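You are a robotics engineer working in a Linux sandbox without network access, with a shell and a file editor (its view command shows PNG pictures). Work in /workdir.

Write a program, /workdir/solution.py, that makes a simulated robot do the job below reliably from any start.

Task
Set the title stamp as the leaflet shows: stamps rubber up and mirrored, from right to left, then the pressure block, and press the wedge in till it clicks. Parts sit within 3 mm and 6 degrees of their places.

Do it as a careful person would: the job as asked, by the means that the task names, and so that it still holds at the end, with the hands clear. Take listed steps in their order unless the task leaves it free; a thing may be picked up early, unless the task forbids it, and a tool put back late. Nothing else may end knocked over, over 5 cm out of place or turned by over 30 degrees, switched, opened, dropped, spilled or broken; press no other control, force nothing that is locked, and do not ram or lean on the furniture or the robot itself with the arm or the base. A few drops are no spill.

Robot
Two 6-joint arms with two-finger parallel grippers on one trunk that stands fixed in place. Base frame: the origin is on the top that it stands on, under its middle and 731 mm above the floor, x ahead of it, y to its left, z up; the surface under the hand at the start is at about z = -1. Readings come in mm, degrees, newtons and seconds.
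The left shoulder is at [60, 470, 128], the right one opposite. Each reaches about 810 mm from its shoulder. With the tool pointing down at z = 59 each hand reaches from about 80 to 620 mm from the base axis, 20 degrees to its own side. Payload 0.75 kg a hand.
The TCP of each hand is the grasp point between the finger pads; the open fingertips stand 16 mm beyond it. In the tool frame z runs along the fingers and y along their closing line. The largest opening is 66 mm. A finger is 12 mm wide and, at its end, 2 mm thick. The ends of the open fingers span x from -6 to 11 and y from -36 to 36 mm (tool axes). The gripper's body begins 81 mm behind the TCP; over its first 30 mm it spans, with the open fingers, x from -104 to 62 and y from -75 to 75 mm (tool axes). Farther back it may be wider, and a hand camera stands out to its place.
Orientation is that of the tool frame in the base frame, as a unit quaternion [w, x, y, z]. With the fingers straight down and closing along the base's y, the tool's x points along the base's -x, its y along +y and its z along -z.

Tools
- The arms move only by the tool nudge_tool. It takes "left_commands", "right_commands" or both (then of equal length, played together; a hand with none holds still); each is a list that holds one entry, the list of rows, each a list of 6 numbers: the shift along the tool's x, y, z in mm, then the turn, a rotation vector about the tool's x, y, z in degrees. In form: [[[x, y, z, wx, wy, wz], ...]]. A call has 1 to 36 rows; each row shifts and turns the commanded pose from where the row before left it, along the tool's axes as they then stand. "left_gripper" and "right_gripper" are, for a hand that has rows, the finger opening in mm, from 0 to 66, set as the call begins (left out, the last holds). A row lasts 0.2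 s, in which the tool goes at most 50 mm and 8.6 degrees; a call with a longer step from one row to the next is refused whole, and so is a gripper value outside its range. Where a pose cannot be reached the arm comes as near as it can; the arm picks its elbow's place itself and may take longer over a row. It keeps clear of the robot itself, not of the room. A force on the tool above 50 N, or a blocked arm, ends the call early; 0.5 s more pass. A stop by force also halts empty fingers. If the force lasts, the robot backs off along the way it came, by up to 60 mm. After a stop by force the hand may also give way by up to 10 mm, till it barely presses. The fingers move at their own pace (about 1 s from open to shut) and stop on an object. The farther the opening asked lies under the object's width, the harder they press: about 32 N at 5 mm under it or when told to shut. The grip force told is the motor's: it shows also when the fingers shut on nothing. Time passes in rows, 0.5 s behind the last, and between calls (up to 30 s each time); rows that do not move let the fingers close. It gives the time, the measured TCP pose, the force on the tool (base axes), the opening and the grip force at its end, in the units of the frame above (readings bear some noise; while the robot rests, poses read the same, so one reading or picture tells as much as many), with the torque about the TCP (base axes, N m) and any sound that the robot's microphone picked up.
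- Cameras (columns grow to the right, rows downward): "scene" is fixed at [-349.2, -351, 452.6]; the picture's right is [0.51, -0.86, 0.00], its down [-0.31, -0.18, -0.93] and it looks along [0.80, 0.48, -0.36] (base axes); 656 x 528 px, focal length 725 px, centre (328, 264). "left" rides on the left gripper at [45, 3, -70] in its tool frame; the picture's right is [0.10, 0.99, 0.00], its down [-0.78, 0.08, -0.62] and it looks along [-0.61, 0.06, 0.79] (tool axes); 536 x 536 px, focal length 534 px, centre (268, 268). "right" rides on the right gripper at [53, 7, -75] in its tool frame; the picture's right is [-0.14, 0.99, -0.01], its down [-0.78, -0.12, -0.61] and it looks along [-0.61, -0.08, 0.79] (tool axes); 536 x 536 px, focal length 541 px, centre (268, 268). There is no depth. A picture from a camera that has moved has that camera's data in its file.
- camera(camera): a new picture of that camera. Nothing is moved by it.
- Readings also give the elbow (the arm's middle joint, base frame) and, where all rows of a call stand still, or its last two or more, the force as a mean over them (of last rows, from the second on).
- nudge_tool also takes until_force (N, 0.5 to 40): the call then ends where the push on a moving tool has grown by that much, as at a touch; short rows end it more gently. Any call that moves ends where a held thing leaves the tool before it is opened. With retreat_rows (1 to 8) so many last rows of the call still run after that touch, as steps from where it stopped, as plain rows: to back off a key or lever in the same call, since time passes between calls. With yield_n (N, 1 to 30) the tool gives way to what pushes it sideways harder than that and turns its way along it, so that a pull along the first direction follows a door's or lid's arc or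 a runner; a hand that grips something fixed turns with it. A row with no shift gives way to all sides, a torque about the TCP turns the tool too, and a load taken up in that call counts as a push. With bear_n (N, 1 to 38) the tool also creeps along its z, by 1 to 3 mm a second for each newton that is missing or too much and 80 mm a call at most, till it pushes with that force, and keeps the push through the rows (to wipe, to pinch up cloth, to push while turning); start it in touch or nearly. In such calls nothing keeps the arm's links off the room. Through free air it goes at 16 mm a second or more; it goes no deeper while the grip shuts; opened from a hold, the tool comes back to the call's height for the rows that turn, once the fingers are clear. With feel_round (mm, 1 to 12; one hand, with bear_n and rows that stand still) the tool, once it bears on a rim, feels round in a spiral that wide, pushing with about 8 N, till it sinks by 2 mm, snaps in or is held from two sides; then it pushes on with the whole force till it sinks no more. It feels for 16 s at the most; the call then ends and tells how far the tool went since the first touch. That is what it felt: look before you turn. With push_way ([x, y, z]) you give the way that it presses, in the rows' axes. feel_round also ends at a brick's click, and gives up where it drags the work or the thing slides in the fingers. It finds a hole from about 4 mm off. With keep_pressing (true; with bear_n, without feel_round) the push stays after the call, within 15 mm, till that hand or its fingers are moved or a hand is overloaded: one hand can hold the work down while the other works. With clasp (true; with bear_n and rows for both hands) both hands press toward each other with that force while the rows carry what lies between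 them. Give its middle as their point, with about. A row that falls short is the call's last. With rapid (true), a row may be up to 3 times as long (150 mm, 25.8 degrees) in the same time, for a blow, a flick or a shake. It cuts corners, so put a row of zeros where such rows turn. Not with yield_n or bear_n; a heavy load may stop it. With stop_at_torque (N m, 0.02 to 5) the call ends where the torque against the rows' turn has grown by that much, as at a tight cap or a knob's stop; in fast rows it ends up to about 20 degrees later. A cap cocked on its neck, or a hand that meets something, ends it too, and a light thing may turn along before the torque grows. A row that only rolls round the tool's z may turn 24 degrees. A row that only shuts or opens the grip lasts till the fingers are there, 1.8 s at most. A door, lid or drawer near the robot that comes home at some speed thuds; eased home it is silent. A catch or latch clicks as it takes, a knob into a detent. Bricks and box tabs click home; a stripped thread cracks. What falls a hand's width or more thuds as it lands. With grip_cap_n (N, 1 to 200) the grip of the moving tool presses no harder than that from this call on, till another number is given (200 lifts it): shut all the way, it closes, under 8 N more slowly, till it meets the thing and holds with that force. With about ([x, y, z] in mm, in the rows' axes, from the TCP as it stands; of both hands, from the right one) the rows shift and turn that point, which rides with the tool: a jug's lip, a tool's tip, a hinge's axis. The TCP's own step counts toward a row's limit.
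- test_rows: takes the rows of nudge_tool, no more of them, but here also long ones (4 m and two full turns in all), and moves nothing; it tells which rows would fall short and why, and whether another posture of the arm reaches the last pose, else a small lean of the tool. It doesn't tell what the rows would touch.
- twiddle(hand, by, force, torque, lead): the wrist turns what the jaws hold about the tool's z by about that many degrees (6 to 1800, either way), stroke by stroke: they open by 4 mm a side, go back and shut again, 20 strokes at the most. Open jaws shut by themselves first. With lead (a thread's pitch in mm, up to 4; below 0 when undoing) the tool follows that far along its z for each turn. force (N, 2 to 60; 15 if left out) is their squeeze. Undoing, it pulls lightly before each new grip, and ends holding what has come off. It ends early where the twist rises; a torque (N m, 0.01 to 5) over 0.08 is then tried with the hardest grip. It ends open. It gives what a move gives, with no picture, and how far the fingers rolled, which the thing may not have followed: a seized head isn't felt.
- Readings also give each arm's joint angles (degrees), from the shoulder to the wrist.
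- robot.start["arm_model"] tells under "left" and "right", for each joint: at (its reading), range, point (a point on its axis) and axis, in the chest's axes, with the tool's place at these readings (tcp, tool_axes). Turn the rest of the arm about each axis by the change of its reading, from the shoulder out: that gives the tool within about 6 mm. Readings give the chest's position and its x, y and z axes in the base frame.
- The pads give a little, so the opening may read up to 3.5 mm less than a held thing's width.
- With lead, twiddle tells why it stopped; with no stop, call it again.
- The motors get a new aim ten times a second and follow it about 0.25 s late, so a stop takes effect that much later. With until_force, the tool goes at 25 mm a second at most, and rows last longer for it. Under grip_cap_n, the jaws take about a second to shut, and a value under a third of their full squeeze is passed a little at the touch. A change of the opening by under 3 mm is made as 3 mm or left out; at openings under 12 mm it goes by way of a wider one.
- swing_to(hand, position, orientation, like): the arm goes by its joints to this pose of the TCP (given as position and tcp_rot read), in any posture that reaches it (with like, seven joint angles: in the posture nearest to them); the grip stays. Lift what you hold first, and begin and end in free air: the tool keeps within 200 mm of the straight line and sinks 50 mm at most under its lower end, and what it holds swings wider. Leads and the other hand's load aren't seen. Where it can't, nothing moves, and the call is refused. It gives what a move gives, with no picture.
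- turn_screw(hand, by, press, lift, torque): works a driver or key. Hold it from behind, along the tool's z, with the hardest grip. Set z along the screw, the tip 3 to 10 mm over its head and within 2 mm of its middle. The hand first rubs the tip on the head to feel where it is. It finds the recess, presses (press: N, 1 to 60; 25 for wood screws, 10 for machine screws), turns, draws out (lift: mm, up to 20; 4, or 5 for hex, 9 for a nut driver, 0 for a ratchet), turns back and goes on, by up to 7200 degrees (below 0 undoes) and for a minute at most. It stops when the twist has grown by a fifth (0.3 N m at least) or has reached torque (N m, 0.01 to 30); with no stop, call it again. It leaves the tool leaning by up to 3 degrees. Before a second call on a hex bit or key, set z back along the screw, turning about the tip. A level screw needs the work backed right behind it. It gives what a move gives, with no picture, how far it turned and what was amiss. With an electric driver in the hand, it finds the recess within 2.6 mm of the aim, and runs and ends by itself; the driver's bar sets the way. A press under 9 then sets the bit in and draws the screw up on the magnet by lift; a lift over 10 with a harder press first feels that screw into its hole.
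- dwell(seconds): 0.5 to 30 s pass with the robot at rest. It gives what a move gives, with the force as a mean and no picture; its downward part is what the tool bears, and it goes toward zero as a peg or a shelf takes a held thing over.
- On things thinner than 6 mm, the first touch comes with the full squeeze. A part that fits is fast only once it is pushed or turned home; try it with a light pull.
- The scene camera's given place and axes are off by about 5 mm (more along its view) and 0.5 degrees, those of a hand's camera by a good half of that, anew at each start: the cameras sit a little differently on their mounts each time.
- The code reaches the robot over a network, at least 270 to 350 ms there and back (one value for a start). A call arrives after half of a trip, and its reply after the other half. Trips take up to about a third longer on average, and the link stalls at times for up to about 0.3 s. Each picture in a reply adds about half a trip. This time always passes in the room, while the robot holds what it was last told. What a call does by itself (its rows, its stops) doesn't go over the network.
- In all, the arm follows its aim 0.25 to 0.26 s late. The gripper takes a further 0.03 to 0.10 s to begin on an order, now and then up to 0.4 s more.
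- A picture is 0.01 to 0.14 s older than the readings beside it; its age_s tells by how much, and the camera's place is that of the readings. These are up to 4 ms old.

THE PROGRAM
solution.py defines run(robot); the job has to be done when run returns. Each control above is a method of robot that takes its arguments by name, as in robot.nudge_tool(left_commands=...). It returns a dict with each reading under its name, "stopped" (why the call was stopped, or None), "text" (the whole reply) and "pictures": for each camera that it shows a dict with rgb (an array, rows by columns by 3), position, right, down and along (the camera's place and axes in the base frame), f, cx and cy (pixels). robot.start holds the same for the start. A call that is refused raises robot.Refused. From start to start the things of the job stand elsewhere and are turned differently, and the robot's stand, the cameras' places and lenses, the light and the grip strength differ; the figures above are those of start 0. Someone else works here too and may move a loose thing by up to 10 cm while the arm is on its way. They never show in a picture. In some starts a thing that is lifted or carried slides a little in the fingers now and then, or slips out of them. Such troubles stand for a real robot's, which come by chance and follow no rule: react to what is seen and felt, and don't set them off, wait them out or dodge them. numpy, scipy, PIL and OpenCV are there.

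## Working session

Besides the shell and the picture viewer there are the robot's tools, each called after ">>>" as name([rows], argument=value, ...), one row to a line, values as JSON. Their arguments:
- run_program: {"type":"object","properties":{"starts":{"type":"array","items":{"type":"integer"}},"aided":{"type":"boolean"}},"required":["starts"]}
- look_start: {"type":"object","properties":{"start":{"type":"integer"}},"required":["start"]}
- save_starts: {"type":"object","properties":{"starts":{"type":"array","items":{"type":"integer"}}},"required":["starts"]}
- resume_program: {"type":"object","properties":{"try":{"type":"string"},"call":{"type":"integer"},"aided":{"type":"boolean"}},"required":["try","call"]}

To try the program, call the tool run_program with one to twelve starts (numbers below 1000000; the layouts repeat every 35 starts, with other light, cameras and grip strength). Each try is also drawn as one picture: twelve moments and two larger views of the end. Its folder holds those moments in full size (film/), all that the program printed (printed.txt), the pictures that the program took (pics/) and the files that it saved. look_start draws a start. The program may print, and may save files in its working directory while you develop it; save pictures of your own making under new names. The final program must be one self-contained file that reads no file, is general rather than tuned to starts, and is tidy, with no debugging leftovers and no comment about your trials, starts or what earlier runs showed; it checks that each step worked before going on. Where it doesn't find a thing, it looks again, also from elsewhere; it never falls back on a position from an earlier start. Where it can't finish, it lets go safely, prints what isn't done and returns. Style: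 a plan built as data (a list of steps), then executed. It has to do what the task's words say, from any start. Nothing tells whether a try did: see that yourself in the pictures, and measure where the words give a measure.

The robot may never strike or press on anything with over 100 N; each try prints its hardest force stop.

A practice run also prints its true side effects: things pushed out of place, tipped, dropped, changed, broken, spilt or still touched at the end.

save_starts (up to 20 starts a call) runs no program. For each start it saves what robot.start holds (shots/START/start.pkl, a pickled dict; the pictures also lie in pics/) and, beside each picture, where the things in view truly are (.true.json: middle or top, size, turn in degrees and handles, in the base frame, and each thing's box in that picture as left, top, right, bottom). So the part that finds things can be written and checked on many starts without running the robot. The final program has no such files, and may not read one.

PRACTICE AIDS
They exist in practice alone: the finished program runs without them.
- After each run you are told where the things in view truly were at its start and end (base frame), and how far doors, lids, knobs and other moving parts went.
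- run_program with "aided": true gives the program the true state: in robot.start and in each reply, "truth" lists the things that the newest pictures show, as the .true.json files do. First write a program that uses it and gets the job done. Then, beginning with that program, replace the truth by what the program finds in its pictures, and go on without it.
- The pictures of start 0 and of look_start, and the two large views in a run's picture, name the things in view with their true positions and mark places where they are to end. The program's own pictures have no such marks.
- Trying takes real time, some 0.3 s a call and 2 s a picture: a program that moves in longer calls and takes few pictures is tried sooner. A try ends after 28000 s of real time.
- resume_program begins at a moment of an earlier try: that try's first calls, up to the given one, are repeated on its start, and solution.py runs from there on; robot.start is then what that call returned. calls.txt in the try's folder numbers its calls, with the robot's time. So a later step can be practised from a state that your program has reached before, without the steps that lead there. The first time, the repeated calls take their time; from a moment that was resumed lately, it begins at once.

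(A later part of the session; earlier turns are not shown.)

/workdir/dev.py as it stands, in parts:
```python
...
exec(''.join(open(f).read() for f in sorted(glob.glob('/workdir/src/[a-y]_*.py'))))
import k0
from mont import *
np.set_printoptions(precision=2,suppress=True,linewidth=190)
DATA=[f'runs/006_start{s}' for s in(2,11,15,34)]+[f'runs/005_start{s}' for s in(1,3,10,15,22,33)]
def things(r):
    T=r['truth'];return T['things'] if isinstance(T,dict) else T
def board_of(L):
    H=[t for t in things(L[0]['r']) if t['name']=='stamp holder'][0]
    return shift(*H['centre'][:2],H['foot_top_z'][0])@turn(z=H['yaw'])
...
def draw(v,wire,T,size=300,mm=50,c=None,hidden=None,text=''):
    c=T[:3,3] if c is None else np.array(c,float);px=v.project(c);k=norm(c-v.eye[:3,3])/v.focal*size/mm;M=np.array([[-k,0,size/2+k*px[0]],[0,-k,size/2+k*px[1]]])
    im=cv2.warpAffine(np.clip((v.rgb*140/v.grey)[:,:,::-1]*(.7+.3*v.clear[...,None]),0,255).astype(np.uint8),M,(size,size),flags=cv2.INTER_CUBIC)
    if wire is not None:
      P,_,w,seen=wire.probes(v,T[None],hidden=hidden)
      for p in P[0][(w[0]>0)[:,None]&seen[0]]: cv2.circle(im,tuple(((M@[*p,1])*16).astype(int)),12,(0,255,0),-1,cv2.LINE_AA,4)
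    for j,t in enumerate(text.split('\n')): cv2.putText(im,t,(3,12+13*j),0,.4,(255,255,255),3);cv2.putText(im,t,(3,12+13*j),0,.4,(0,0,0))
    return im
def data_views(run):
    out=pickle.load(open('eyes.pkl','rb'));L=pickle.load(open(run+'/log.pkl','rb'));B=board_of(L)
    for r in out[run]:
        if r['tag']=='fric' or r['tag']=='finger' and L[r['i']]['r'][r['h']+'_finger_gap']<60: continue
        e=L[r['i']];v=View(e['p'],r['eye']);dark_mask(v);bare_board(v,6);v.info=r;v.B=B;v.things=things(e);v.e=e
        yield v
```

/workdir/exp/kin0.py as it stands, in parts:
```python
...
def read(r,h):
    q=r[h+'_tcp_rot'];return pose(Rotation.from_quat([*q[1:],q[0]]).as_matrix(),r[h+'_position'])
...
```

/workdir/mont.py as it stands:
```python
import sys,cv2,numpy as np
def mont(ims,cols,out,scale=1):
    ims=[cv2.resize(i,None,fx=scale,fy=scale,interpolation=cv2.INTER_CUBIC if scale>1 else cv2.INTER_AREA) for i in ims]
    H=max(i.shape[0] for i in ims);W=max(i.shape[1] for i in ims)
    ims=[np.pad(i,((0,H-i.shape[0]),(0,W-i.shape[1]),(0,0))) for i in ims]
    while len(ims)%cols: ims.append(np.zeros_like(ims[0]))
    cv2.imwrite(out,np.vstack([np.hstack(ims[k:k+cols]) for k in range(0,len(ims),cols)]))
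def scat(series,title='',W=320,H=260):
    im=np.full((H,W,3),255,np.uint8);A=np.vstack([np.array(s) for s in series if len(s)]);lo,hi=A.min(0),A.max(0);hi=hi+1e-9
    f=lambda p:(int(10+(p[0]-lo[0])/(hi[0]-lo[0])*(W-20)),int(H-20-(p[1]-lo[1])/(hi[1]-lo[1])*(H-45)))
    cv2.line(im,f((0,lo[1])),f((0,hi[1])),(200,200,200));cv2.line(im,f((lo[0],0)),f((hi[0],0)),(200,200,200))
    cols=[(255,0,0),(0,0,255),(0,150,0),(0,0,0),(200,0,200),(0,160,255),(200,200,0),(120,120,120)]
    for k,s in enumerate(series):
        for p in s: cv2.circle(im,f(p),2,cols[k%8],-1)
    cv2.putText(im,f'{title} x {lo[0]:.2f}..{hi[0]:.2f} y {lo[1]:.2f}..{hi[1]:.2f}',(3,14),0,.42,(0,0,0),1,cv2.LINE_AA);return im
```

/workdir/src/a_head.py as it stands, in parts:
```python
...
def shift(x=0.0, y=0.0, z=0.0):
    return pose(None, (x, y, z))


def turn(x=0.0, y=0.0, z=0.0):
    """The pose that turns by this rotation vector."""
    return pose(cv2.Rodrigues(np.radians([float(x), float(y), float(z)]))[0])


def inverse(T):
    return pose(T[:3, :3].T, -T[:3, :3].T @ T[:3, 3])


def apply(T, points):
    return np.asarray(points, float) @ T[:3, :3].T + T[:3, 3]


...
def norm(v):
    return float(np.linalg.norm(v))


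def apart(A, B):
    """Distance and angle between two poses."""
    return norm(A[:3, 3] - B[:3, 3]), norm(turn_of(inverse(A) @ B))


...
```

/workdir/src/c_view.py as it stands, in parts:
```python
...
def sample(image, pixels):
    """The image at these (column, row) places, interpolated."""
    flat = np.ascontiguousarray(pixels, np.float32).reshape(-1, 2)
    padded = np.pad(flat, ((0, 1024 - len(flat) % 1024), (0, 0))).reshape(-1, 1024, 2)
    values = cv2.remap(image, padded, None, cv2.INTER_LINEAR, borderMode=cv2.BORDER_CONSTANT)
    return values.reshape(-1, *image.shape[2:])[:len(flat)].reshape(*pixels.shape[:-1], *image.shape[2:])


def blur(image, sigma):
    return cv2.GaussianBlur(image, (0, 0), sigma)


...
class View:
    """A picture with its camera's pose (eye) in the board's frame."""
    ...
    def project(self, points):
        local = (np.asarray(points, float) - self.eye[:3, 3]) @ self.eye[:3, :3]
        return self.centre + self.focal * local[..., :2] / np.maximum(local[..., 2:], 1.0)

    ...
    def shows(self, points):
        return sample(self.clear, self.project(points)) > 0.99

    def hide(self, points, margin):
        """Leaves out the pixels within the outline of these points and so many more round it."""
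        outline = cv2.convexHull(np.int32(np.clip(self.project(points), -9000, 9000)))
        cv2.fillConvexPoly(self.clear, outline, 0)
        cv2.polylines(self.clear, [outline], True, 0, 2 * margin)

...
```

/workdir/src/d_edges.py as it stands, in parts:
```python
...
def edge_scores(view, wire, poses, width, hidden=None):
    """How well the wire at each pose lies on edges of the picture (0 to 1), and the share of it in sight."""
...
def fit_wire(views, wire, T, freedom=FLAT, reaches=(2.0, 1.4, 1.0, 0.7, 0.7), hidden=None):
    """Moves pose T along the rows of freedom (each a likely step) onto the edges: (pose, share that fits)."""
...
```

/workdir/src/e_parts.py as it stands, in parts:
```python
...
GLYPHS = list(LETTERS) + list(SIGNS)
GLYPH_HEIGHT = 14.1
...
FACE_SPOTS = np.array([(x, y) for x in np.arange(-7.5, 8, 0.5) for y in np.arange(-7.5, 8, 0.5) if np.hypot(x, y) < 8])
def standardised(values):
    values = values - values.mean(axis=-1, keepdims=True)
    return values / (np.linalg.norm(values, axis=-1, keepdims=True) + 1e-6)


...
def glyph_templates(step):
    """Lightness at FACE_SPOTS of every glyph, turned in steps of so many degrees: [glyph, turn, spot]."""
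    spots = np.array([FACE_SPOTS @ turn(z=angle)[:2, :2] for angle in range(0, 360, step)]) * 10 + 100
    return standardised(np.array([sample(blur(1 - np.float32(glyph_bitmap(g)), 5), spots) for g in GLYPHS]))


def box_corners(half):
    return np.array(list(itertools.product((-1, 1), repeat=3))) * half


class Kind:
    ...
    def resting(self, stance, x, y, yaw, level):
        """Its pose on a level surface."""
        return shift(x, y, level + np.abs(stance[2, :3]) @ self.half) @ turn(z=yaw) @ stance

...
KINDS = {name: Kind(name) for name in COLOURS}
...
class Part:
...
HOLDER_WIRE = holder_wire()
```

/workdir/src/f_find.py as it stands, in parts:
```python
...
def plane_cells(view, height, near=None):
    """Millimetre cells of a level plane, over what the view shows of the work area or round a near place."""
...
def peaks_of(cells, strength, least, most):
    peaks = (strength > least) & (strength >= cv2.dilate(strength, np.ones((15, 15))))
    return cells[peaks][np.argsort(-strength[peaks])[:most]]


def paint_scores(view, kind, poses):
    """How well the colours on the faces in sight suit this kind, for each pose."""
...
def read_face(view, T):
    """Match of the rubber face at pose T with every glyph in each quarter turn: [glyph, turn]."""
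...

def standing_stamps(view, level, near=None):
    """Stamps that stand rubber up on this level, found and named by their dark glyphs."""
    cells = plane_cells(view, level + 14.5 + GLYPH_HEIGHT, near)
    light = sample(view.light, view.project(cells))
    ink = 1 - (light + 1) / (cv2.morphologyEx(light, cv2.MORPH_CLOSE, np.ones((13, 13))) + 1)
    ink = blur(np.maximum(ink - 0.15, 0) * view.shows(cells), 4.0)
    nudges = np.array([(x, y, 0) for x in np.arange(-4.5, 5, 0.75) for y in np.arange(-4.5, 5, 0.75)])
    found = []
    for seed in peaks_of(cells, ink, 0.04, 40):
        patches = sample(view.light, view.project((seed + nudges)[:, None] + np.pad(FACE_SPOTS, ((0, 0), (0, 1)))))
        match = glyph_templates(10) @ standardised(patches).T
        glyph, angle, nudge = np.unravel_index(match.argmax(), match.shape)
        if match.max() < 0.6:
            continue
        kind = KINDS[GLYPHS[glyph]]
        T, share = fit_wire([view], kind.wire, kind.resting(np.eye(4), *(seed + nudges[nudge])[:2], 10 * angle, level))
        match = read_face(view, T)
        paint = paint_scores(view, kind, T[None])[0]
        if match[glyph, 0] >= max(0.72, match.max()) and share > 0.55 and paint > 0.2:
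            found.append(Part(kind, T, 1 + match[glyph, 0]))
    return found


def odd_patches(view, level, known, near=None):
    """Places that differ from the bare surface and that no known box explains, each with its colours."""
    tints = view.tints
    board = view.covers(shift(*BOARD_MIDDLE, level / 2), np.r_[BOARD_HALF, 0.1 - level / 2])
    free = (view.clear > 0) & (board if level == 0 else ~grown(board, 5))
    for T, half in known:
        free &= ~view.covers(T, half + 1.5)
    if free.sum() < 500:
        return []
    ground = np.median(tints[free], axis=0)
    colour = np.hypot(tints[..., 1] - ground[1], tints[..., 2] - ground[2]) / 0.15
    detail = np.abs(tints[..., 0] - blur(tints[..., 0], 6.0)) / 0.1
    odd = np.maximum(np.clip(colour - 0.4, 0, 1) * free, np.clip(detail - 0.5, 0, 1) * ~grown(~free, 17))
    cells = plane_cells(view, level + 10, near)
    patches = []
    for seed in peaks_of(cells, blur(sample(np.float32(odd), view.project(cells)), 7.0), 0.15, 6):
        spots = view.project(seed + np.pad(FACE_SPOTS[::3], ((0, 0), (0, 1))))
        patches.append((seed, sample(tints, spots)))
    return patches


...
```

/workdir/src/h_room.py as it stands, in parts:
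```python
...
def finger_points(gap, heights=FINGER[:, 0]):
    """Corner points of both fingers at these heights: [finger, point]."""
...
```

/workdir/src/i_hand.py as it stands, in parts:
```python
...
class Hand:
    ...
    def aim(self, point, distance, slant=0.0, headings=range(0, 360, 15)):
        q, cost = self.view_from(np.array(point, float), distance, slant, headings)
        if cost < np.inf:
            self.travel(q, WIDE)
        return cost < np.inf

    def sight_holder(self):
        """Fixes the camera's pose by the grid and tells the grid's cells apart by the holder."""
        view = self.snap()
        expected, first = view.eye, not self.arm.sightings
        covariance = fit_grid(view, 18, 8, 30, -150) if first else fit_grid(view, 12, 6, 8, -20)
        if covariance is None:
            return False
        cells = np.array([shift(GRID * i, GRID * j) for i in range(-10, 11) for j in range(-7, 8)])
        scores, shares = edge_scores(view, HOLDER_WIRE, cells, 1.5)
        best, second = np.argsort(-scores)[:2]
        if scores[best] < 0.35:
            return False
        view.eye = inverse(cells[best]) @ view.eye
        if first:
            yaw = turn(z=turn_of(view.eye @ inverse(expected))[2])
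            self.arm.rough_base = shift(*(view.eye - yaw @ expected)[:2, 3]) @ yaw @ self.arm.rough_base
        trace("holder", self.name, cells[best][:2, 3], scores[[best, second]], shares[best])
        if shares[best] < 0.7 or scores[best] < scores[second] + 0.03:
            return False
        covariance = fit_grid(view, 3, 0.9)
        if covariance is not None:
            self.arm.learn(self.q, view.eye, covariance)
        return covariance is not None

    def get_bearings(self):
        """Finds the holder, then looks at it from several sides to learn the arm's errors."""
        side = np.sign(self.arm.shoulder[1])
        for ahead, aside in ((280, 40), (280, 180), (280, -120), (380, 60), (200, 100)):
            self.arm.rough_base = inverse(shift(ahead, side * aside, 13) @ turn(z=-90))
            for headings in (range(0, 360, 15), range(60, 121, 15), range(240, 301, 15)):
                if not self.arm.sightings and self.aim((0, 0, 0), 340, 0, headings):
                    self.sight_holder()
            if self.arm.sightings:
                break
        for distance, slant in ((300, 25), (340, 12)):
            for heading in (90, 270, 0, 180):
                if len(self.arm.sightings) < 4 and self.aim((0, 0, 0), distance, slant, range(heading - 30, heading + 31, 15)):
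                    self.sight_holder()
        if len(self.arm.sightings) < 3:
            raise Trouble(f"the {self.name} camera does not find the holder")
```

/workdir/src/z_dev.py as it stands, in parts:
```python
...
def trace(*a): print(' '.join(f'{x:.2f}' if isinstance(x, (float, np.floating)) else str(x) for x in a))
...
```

>>> run_program(starts=[14], aided=true)

```text
start 14: the program ran to its end; ended at 109 s after 50 calls; force stops 0; side effects: none; picture: runs/009_start14/film.png
truly, at the start (base frame, mm): letter stamp middle [343.0, 274.0, 28.0], turned -161.0 degrees; letter stamp middle [253.0, -239.0, 28.0], turned 58.0 degrees; letter stamp middle [308.0, 209.0, 28.0], turned 64.0 degrees; letter stamp middle [398.0, -378.0, 4.0], turned 11.0 degrees; letter stamp middle [409.0, 318.0, 28.0], turned 175.0 degrees; heart stamp middle [258.0, -169.0, 28.0], turned 13.0 degrees; letter stamp middle [390.0, 109.0, 28.0], turned 56.0 degrees; letter stamp middle [242.0, -331.0, 28.0], turned 169.0 degrees; star stamp middle [463.0, 77.0, 28.0], turned -132.0 degrees; letter stamp middle [366.0, -139.0, 28.0], turned 84.0 degrees; letter stamp middle [256.0, 259.0, 28.0], turned 61.0 degrees; pressure block middle [450.0, -35.0, 26.0], turned -175.0 degrees; locking wedge middle [454.0, -127.0, 18.0], turned -164.0 degrees; spare peg middle [362.0, -211.0, 28.0], turned -100.0 degrees; stamp holder middle [304.0, 26.0, 24.0], turned -87.0 degrees; setting board middle [333.0, 28.0, 9.0], turned -87.0 degrees
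truly, at the end (base frame, mm): letter stamp middle [343.0, 274.0, 28.0], turned -161.0 degrees; letter stamp middle [253.0, -239.0, 28.0], turned 58.0 degrees; letter stamp middle [308.0, 209.0, 28.0], turned 64.0 degrees; letter stamp middle [398.0, -378.0, 4.0], turned 11.0 degrees; letter stamp middle [409.0, 318.0, 28.0], turned 175.0 degrees; heart stamp middle [258.0, -169.0, 28.0], turned 13.0 degrees; letter stamp middle [390.0, 109.0, 28.0], turned 56.0 degrees; letter stamp middle [242.0, -331.0, 28.0], turned 169.0 degrees; star stamp middle [463.0, 77.0, 28.0], turned -132.0 degrees; letter stamp middle [366.0, -139.0, 28.0], turned 84.0 degrees; letter stamp middle [256.0, 259.0, 28.0], turned 61.0 degrees; pressure block middle [450.0, -35.0, 26.0], turned -175.0 degrees; locking wedge middle [454.0, -127.0, 18.0], turned -164.0 degrees; spare peg middle [261.0, 324.0, 28.0], turned -95.0 degrees; pink baby t-shirt middle [367.0, -517.0, 17.0], its own corners (two of the hem, then the upper outer ends) [[416.0, -541.0, -3.0], [358.0, -575.0, -3.0], [321.0, -549.0, -4.0], [442.0, -445.0, -4.0]], the middle of its top edge [339.0, -526.0, 25.0], 28% lying open; spare peg middle [362.0, -211.0, 28.0], turned -100.0 degrees
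holder left [25. 25.] [0.49 0.36] 0.79
holder left [0. 0.] [0.41 0.35] 0.76
holder left [0. 0.] [0.58 0.5 ] 0.70
holder left [0. 0.] [0.62 0.48] 1.00
holder left [0. 0.] [0.49 0.35] 1.00
left [11.82  7.8   1.99 -0.11 -0.24  1.99 -0.21  0.08 -4.29  0.64  0.57 -3.06 -0.22  5.76 -0.32 -0.22  0.01]
60 100 True [-0.2  -0.74 -0.01  0.06 -0.06 -0.06] [ 0.01 -0.03 -1.  ] 300.10
190 100 True [-0.18  0.31 -0.22 -0.06 -0.02 -0.06] [ 0.02 -0.04 -1.  ] 299.64
320 100 True [ 0.56  0.58  0.04 -0.09  0.1  -0.05] [ 0.03 -0.03 -1.  ] 297.85
320 -40 True [-0.02  0.38 -0.16  0.01  0.05  0.01] [ 0.01 -0.03 -1.  ] 298.93
190 -40 True [-0.16  0.36  0.07 -0.03 -0.04 -0.04] [-0.01 -0.04 -1.  ] 297.75
60 -40 True [-0.22 -0.24  0.19  0.07 -0.07 -0.  ] [-0.01 -0.02 -1.  ] 298.99
left [12.47  7.56  1.62 -0.15 -0.31  1.96 -0.28  0.1  -4.22  0.72  0.56 -3.03 -0.18  5.5  -0.32 -0.2   0.01]
holder right [-50.  25.] [0.6  0.47] 1.00
holder right [25.  0.] [0.44 0.43] 0.55
holder right [0. 0.] [0.49 0.46] 0.69
holder right [0. 0.] [0.59 0.44] 1.00
holder right [0. 0.] [0.49 0.37] 1.00
holder right [0. 0.] [0.49 0.44] 0.77
right [ 2.92 -3.94 -3.3  -0.2  -0.08 -0.41 -0.33 -0.1   0.22 -1.42 -1.66  0.97  4.62  0.59 -0.16  0.16 -0.04]
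60 100 True [-0.64  0.98  0.11 -0.11 -0.11  0.05] [-0.12 -0.09 -0.99] 299.21
190 100 True [-0.4   1.43 -0.15 -0.18 -0.09  0.03] [-0.12 -0.08 -0.99] 298.80
320 100 True [ 0.33  0.3  -0.35 -0.09 -0.02  0.01] [-0.13 -0.09 -0.99] 297.94
320 -40 True [ 0.72 -0.23 -0.19  0.01  0.11 -0.02] [-0.06 -0.13 -0.99] 295.56
190 -40 True [-0.09 -0.05  0.07  0.   -0.01  0.02] [-0.06 -0.14 -0.99] 294.74
60 -40 True [-0.21  0.08  0.01 -0.01  0.   -0.01] [-0.06 -0.13 -0.99] 296.32
right [ 5.13 -4.84 -1.38 -0.3  -0.1  -0.22 -0.16 -0.3   0.17 -1.47 -1.46  0.8   5.18  1.62 -0.14  0.19 -0.04]
cpu 5 calls 50
```

```bash
cd /workdir; python3 - <<'E'
s=open('src/i_hand.py').read()
a=s.index("        for ahead, aside in");b=s.index("        if len(self.arm.sightings) < 3:")
s=s[:a]+'''        lengthwise = [[way + aside for aside in (-15, 0, 15)] for way in (0, 180)]
        for ahead, aside in ((280, 20), (280, 180), (280, -120), (380, 60), (200, 100)):
            self.arm.rough_base = inverse(shift(ahead, side * aside, 13) @ turn(z=-90))
            for headings in (sum(lengthwise, []), *lengthwise):
                if not self.arm.sightings and self.aim((0, 0, 0), 340, 0, headings):
                    self.sight_holder()
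            if self.arm.sightings:
                break
        for (distance, slant), headings in itertools.product(((290, 25), (330, 0), (300, 38)), lengthwise):
            if len(self.arm.sightings) < 4 and self.aim((0, 0, 0), distance, slant, headings):
                self.sight_holder()
'''+s[b:]
s=s.replace("shares[best] < 0.7 or scores[best] < scores[second] + 0.03","shares[best] < 0.9 or scores[best] < scores[second] + 0.05")
s=s.replace("edge_scores(view, HOLDER_WIRE, cells, 1.5)","edge_scores(view, HOLDER_WIRE, cells, 2.0)")
open('src/i_hand.py','w').write(s)
s=open('dev.py').read()
s=s.replace("import k0\n","def trace(*a): pass\n")
s+='''
def load(run): return pickle.load(open(run+'/log.pkl','rb'))
def log_view(run,e,B=None):
    rgb=cv2.imread(f"{run}/pics/{e['n']:03d}_{e['h']}.png")[:,:,::-1]
    v=View(dict(rgb=rgb,f=e['focal'],cx=e['centre'][0]+.5,cy=e['centre'][1]+.5),e['eye']);v.grey=e['grey'];v.on_grid=e['on_grid']
    v.tool=e['eye']@inverse(e['mount'])
    for f in finger_points(e['gap']): v.hide(apply(v.tool,f),6)
    v.e=e;v.n=e['n'];v.B=B;v.things=things(e) if e['truth'] else []
    return v
def run_views(run):
    L=load(run);B=board_of(L) if L[0]['r'].get('truth') else None
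    for e in L:
        if e['kind']=='view': yield log_view(run,e,B)
def view_n(run,n): return log_view(run,[e for e in load(run) if e['kind']=='view' and e['n']==n][0])
def whole(v,text=None):
    im=np.clip((v.rgb*140/v.grey)[:,:,::-1],0,255).astype(np.uint8).copy()
    cv2.drawContours(im,cv2.findContours(np.uint8(v.clear>0),cv2.RETR_LIST,1)[0],-1,(0,255,0),1)
    cv2.putText(im,text or str(v.n),(5,25),0,.8,(0,0,255),2);return im
'''
open('dev.py','w').write(s)
E
rm t[0-9].py t1[0-3].py; ls runs/009_start14/pics | head; python3 -c "
from dev import *
V=list(run_views('runs/009_start14'))
mont([whole(v) for v in V[5:11]+V[-6:]],4,'view/a.png',.7)"
```

```text
000_left.json
000_left.png
000_right.json
000_right.png
000_scene.json
000_scene.png
005_left.json
005_left.png
008_left.json
008_left.png[ WARN:0@0.213] global loadsave.cpp:275 findDecoder imread_('runs/009_start14/pics/004_left.png'): can't open/read file: check file path/integrity
Traceback (most recent call last):
  File "<string>", line 3, in <module>
    V=list(run_views('runs/009_start14'))
  File "/workdir/dev.py", line 58, in run_views
    if e['kind']=='view': yield log_view(run,e,B)
                                ~~~~~~~~^^^^^^^^^
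  File "/workdir/dev.py", line 49, in log_view
    rgb=cv2.imread(f"{run}/pics/{e['n']:03d}_{e['h']}.png")[:,:,::-1]
        ~~~~~~~~~~~~~~~~~~~~~~~~~~~~~~~~~~~~~~~~~~~~~~~~~~~^^^^^^^^^^
TypeError: 'NoneType' object is not subscriptable
```

View /workdir/view/a.png

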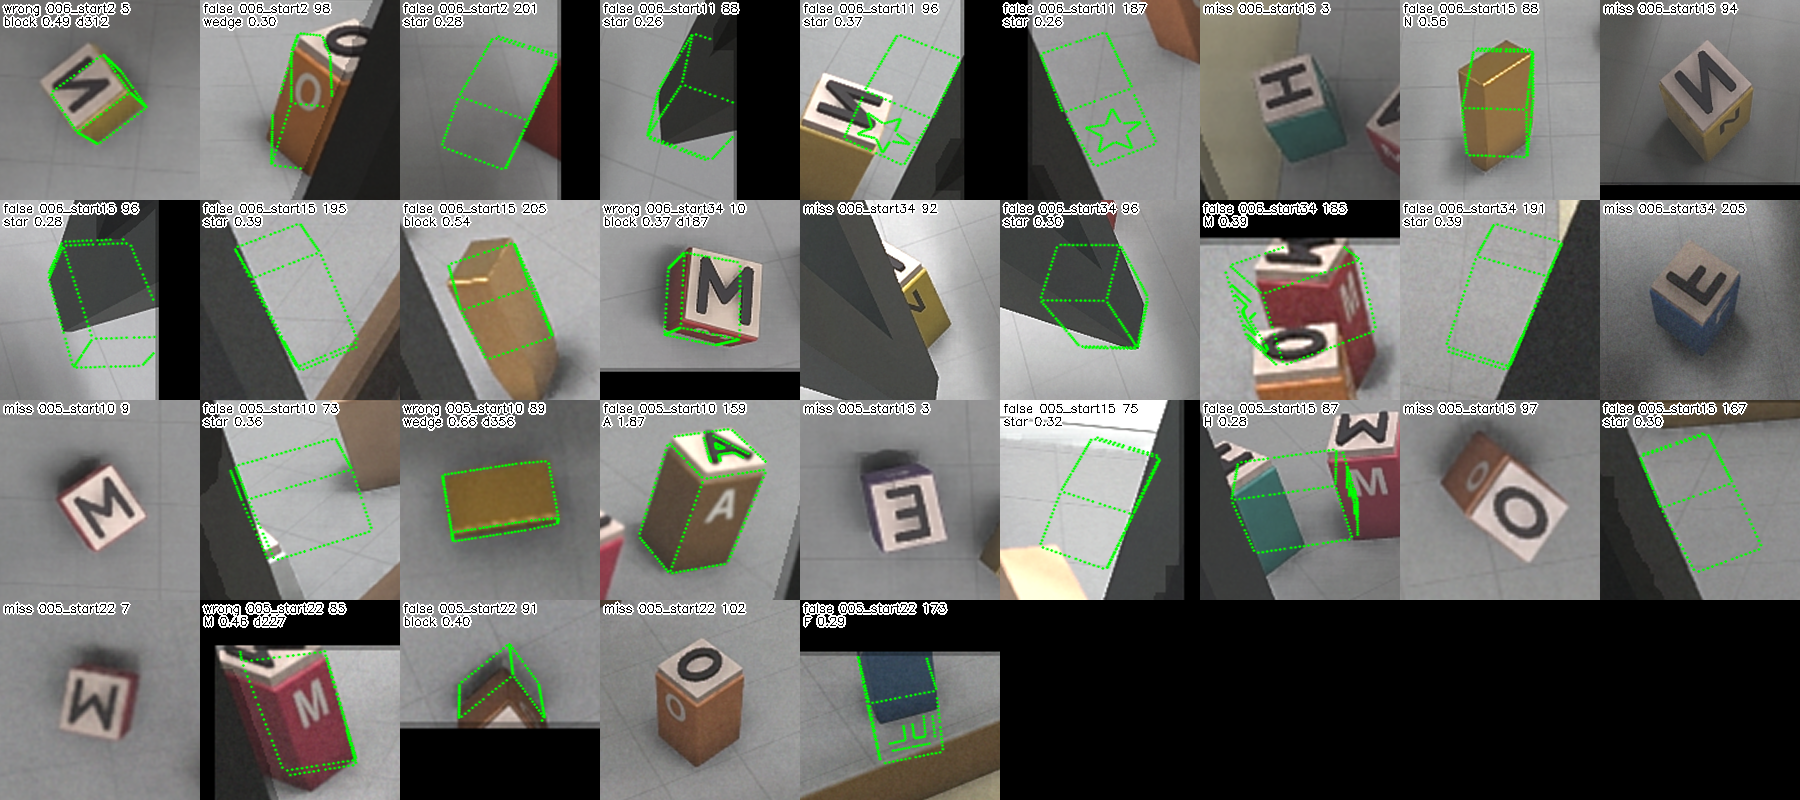

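```bash
cd /workdir; head -8 runs/009_start14/calls.txt | cut -c1-150; ls runs/009_start14/pics/*.png | xargs -n1 basename | tr '\n' ' '; python3 -c "
from dev import *
print([e['n'] for e in load('runs/009_start14') if e['kind']=='view'])"
```

```text
1 3.5 s nudge_tool
2 6.3 s nudge_tool
3 10.2 s nudge_tool
4 10.5 s camera
5 13.8 s nudge_tool
6 14.1 s camera
7 20.6 s nudge_tool
8 20.9 s camera
000_left.png 000_right.png 000_scene.png 005_left.png 008_left.png 011_left.png 013_left.png 016_left.png 018_left.png 021_left.png 023_left.png 026_left.png 028_left.png 031_left.png 035_right.png 037_right.png 040_right.png 043_right.png 046_right.png 048_right.png 051_right.png 053_right.png 056_right.png 058_right.png 061_right.png 063_right.png [4, 6, 8, 10, 12, 14, 16, 18, 20, 22, 24, 27, 29, 31, 33, 35, 37, 39, 41, 43, 45, 47, 49]
```

```bash
cd /workdir; python3 - <<'E'
s=open('dev.py').read()
s=s.replace("def load(run): return pickle.load(open(run+'/log.pkl','rb'))","""def load(run):
    L=pickle.load(open(run+'/log.pkl','rb'))
    F=sorted((f for f in glob.glob(run+'/pics/*.png') if '/000_' not in f),key=lambda f:int(f.split('/')[-1].split('_')[0]))
    E=[e for e in L if e['kind']=='view']
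    if len(E)!=len(F): print('pictures',len(F),'views',len(E))
    for e,f in zip(E,F): e['file']=f
    return L""")
s=s.replace('''cv2.imread(f"{run}/pics/{e['n']:03d}_{e['h']}.png")''',"cv2.imread(e['file'])")
open('dev.py','w').write(s)
E
python3 -c "
from dev import *
V=list(run_views('runs/009_start14'))
mont([whole(v) for v in V[5:11]+V[-6:]],4,'view/a.png',.65)"
```

```text
(no output)
```

View /workdir/view/a.png

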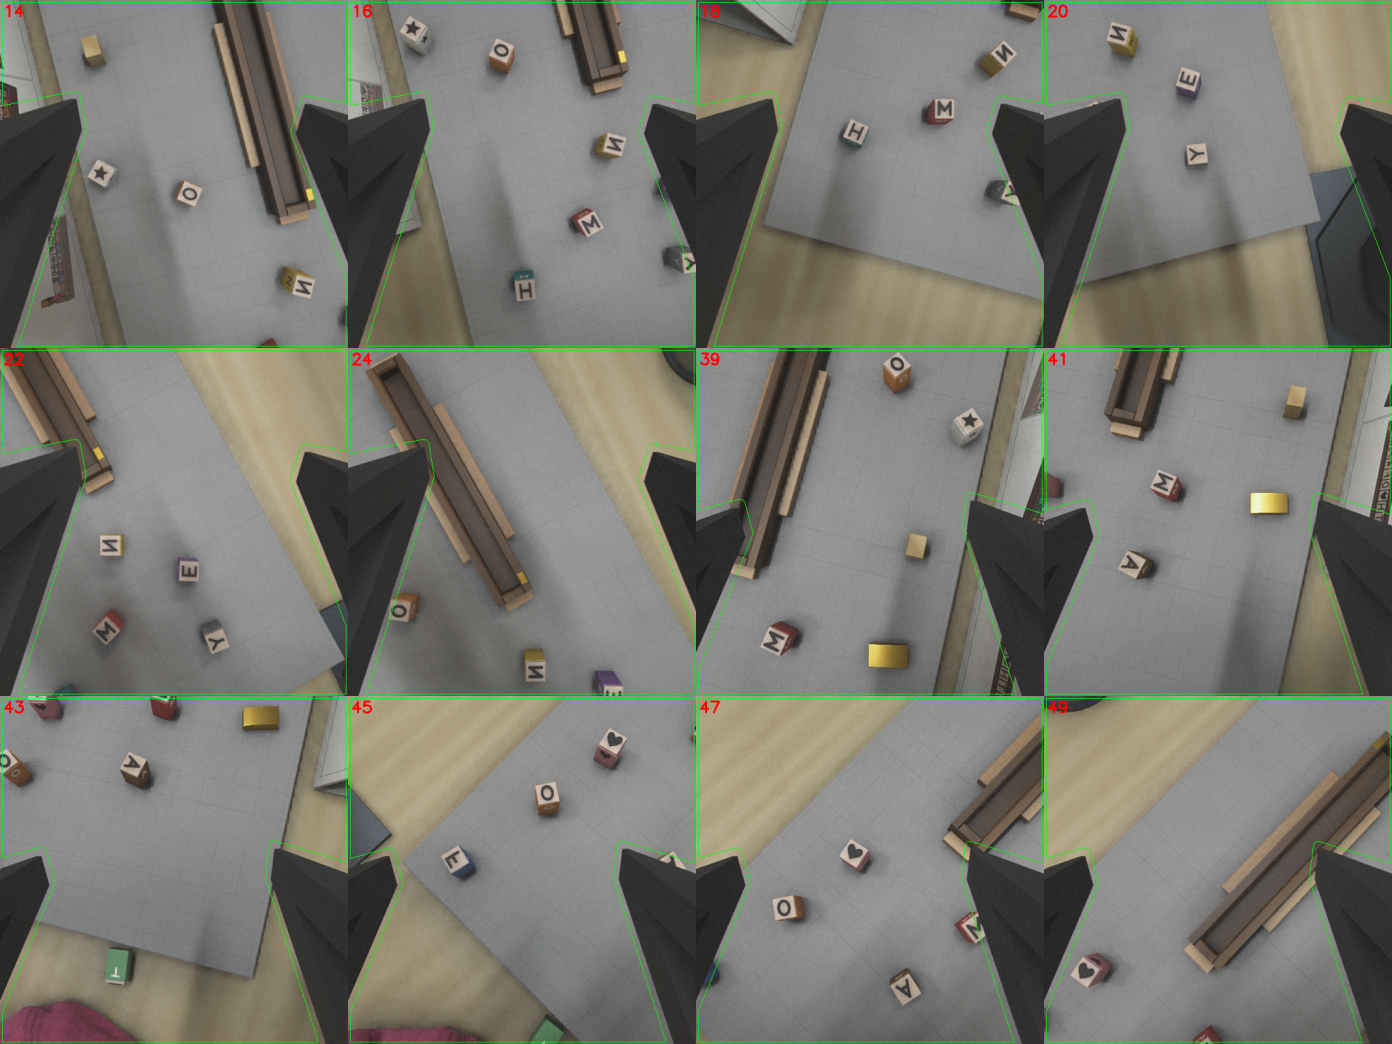

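```bash
cd /workdir; cat > t15.py <<'E'
from dev import *
import collections
C=collections.Counter();S=collections.defaultdict(list)
for run in DATA[:4]+DATA[6:9]:
  for v in data_views(run):
    level=0;view=v
    cells = plane_cells(view, level + 14.5 + GLYPH_HEIGHT)
    light = sample(view.light, view.project(cells))
    ink = 1 - (light + 1) / (cv2.morphologyEx(light, cv2.MORPH_CLOSE, np.ones((13, 13))) + 1)
    ink = blur(np.maximum(ink - 0.15, 0) * view.shows(cells), 4.0)
    seeds=peaks_of(cells, ink, 0.04, 40)
    for t in v.things:
        if 'size' not in t or t['size'][2]!=29 or t['tilt']: continue
        T=inverse(v.B)@shift(*t['centre'])@turn(z=t['yaw']);c=T[:3,3];T[2,3]=14.5
        if not (v.shows(c+box_corners([10,10,14])).all() and norm(c[:2]-v.eye[:2,3])<1.2*v.eye[2,3]): continue
        d=min([norm(s[:2]-c[:2]) for s in seeds]+[99])
        nudges = np.array([(x, y, 0) for x in np.arange(-2.25, 2.5, 0.75) for y in np.arange(-2.25, 2.5, 0.75)]);seed=np.r_[c[:2],28.6]
        patches = sample(view.light, view.project((seed + nudges)[:, None] + np.pad(FACE_SPOTS, ((0, 0), (0, 1)))))
        match = glyph_templates(10) @ standardised(patches).T
        glyph, angle, nudge = np.unravel_index(match.argmax(), match.shape);kind = KINDS[GLYPHS[glyph]]
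        T, share = fit_wire([view], kind.wire, kind.resting(np.eye(4), *(seed + nudges[nudge])[:2], 10 * angle, level))
        m = read_face(view, T);paint = paint_scores(view, kind, T[None])[0]
        S[kind.name].append((d,match.max(),share,m[glyph,0],m[glyph,0]-np.delete(m,glyph,0).max(),paint))
for k,a in S.items():
    a=np.array(a);print(k.ljust(6),len(a),'seed',np.percentile(a[:,0],[50,90,100]),'min',a[:,1:].min(0),'p10',np.percentile(a[:,1:],10,axis=0))
E
python3 t15.py
```

```text
M      57 seed [ 1.71  9.97 14.02] min [0.82 0.64 0.8  0.22 0.47] p10 [0.86 0.73 0.86 0.25 0.5 ]
H      19 seed [ 2.57  9.7  15.86] min [0.78 0.56 0.74 0.05 0.47] p10 [0.81 0.75 0.85 0.1  0.5 ]
E      16 seed [ 2.34  6.95 12.79] min [0.84 0.75 0.84 0.14 0.5 ] p10 [0.85 0.75 0.87 0.15 0.5 ]
Y      17 seed [ 1.05  9.06 13.73] min [0.88 0.6  0.89 0.11 0.5 ] p10 [0.89 0.65 0.9  0.16 0.5 ]
N      28 seed [1.64 2.15 2.53] min [0.8  0.67 0.77 0.08 0.5 ] p10 [0.86 0.77 0.87 0.09 0.5 ]
O      53 seed [ 1.28  2.8  15.49] min [0.75 0.63 0.73 0.29 0.5 ] p10 [0.85 0.75 0.85 0.46 0.52]
star   34 seed [0.91 1.6  1.9 ] min [0.81 0.21 0.7  0.06 0.42] p10 [0.87 0.25 0.84 0.13 0.56]
T      19 seed [ 3.6   8.12 15.28] min [0.9  0.63 0.89 0.27 0.5 ] p10 [0.9  0.66 0.91 0.3  0.53]
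F      18 seed [ 4.09 14.05 15.72] min [0.54 0.32 0.49 0.18 0.04] p10 [0.82 0.71 0.89 0.18 0.5 ]
heart  31 seed [ 1.43  2.11 17.01] min [0.45 0.15 0.46 0.09 0.04] p10 [0.88 0.58 0.87 0.24 0.45]
A      26 seed [ 1.05  2.   13.09] min [0.75 0.61 0.   0.   0.4 ] p10 [0.86 0.66 0.86 0.1  0.5 ]
```

```bash
cd /workdir; python3 - <<'E'
s=open('src/f_find.py').read()
a=s.index("def standing_stamps");b=s.index("def odd_patches")
s=s[:a]+'''def glyph_match(view, kind, T):
    """Match of the rubber face at pose T with this kind's glyph; 0 if another glyph or turn suits it better."""
    match = read_face(view, T)
    own = match[GLYPHS.index(kind.name), 0]
    return own if own > match.max() - 0.02 else 0.0


def standing_stamps(view, level, near=None):
    """Stamps that stand rubber up on this level, found and named by their dark glyphs."""
    cells = plane_cells(view, level + 14.5 + GLYPH_HEIGHT, near)
    light = sample(view.light, view.project(cells))
    ink = 1 - (light + 1) / (cv2.morphologyEx(light, cv2.MORPH_CLOSE, np.ones((13, 13))) + 1)
    inked = (blur(np.maximum(ink - 0.15, 0) * view.shows(cells), 4.0) > 0.04) & view.shows(cells)
    face = np.pad(FACE_SPOTS, ((0, 0), (0, 1)))

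    def matches(places, thinned):
        patches = sample(view.light, view.project(places[:, None] + face[::thinned]))
        return standardised(glyph_templates(10)[..., ::thinned]) @ standardised(patches).T

    strength = np.zeros(inked.shape, np.float32)
    strength[inked] = matches(cells[inked], 5).max(axis=(0, 1))
    found = []
    for seed in peaks_of(cells, strength, 0.65, 30):
        match = matches(seed[None], 1)[..., 0]
        likely = (match > match.max() - 0.07) & (match >= np.maximum(np.roll(match, 1, 1), np.roll(match, -1, 1)))
        fits = []
        for glyph, angle in np.argwhere(likely):
            kind = KINDS[GLYPHS[glyph]]
            T, share = fit_wire([view], kind.wire, kind.resting(np.eye(4), *seed[:2], 10 * angle, level))
            if glyph_match(view, kind, T) > 0.72 and share > 0.52 and paint_scores(view, kind, T[None])[0] > 0.25:
                fits.append(Part(kind, T, share + glyph_match(view, kind, T)))
        found += sorted(fits, key=lambda part: part.score)[-1:]
    return found


'''+s[b:]
open('src/f_find.py','w').write(s)
E
cat > t15.py <<'E'
from dev import *
import collections
C=collections.Counter();ims=[];t0=0;n=0;E=[]
for run in DATA+['runs/009_start14']:
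  for v in (data_views if run in DATA else run_views)(run):
    if run not in DATA and v.n<14 or run not in DATA and 25<v.n<38: continue
    t0-=time.time();F=standing_stamps(v,0);t0+=time.time();n+=1;used=set()
    for t in v.things:
        if 'size' not in t or t['size'][2]!=29 or t['tilt']: continue
        T=inverse(v.B)@shift(*t['centre'])@turn(z=t['yaw']);c=T[:3,3];T[2,3]=14.5
        m=[f for f in F if norm(f.place-c)<5];used|=set(m)
        if m:
            a=min(apart(T@w,m[0].pose)[1] for w in m[0].kind.twins);C['ok' if a<5 else 'turned']+=1;E.append((norm(m[0].place-c),a,m[0].score))
            if a>=5: ims.append(draw(v,m[0].kind.wire,m[0].pose,160,50,text='turned'))
        elif v.shows(c+box_corners([10,10,14])).all() and norm(c[:2]-v.eye[:2,3])<1.2*v.eye[2,3]: C['miss']+=1;ims.append(draw(v,None,T,160,50,text='miss'))
    for f in set(F)-used: C['false']+=1;ims.append(draw(v,f.kind.wire,f.pose,160,50,text=f'false {f.score:.2f}'))
print(C,t0/n,np.percentile(E,[0,50,95,100],axis=0))
mont(ims[:40],10,'view/a.png')
E
python3 t15.py
```

```text
Counter({'ok': 624, 'miss': 8, 'turned': 3, 'false': 2}) 0.20569404046746748 [[ 0.    0.    1.32]
 [ 1.27  0.51  1.73]
 [ 2.48  2.14  1.88]
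 [ 3.45 13.33  1.95]]
```

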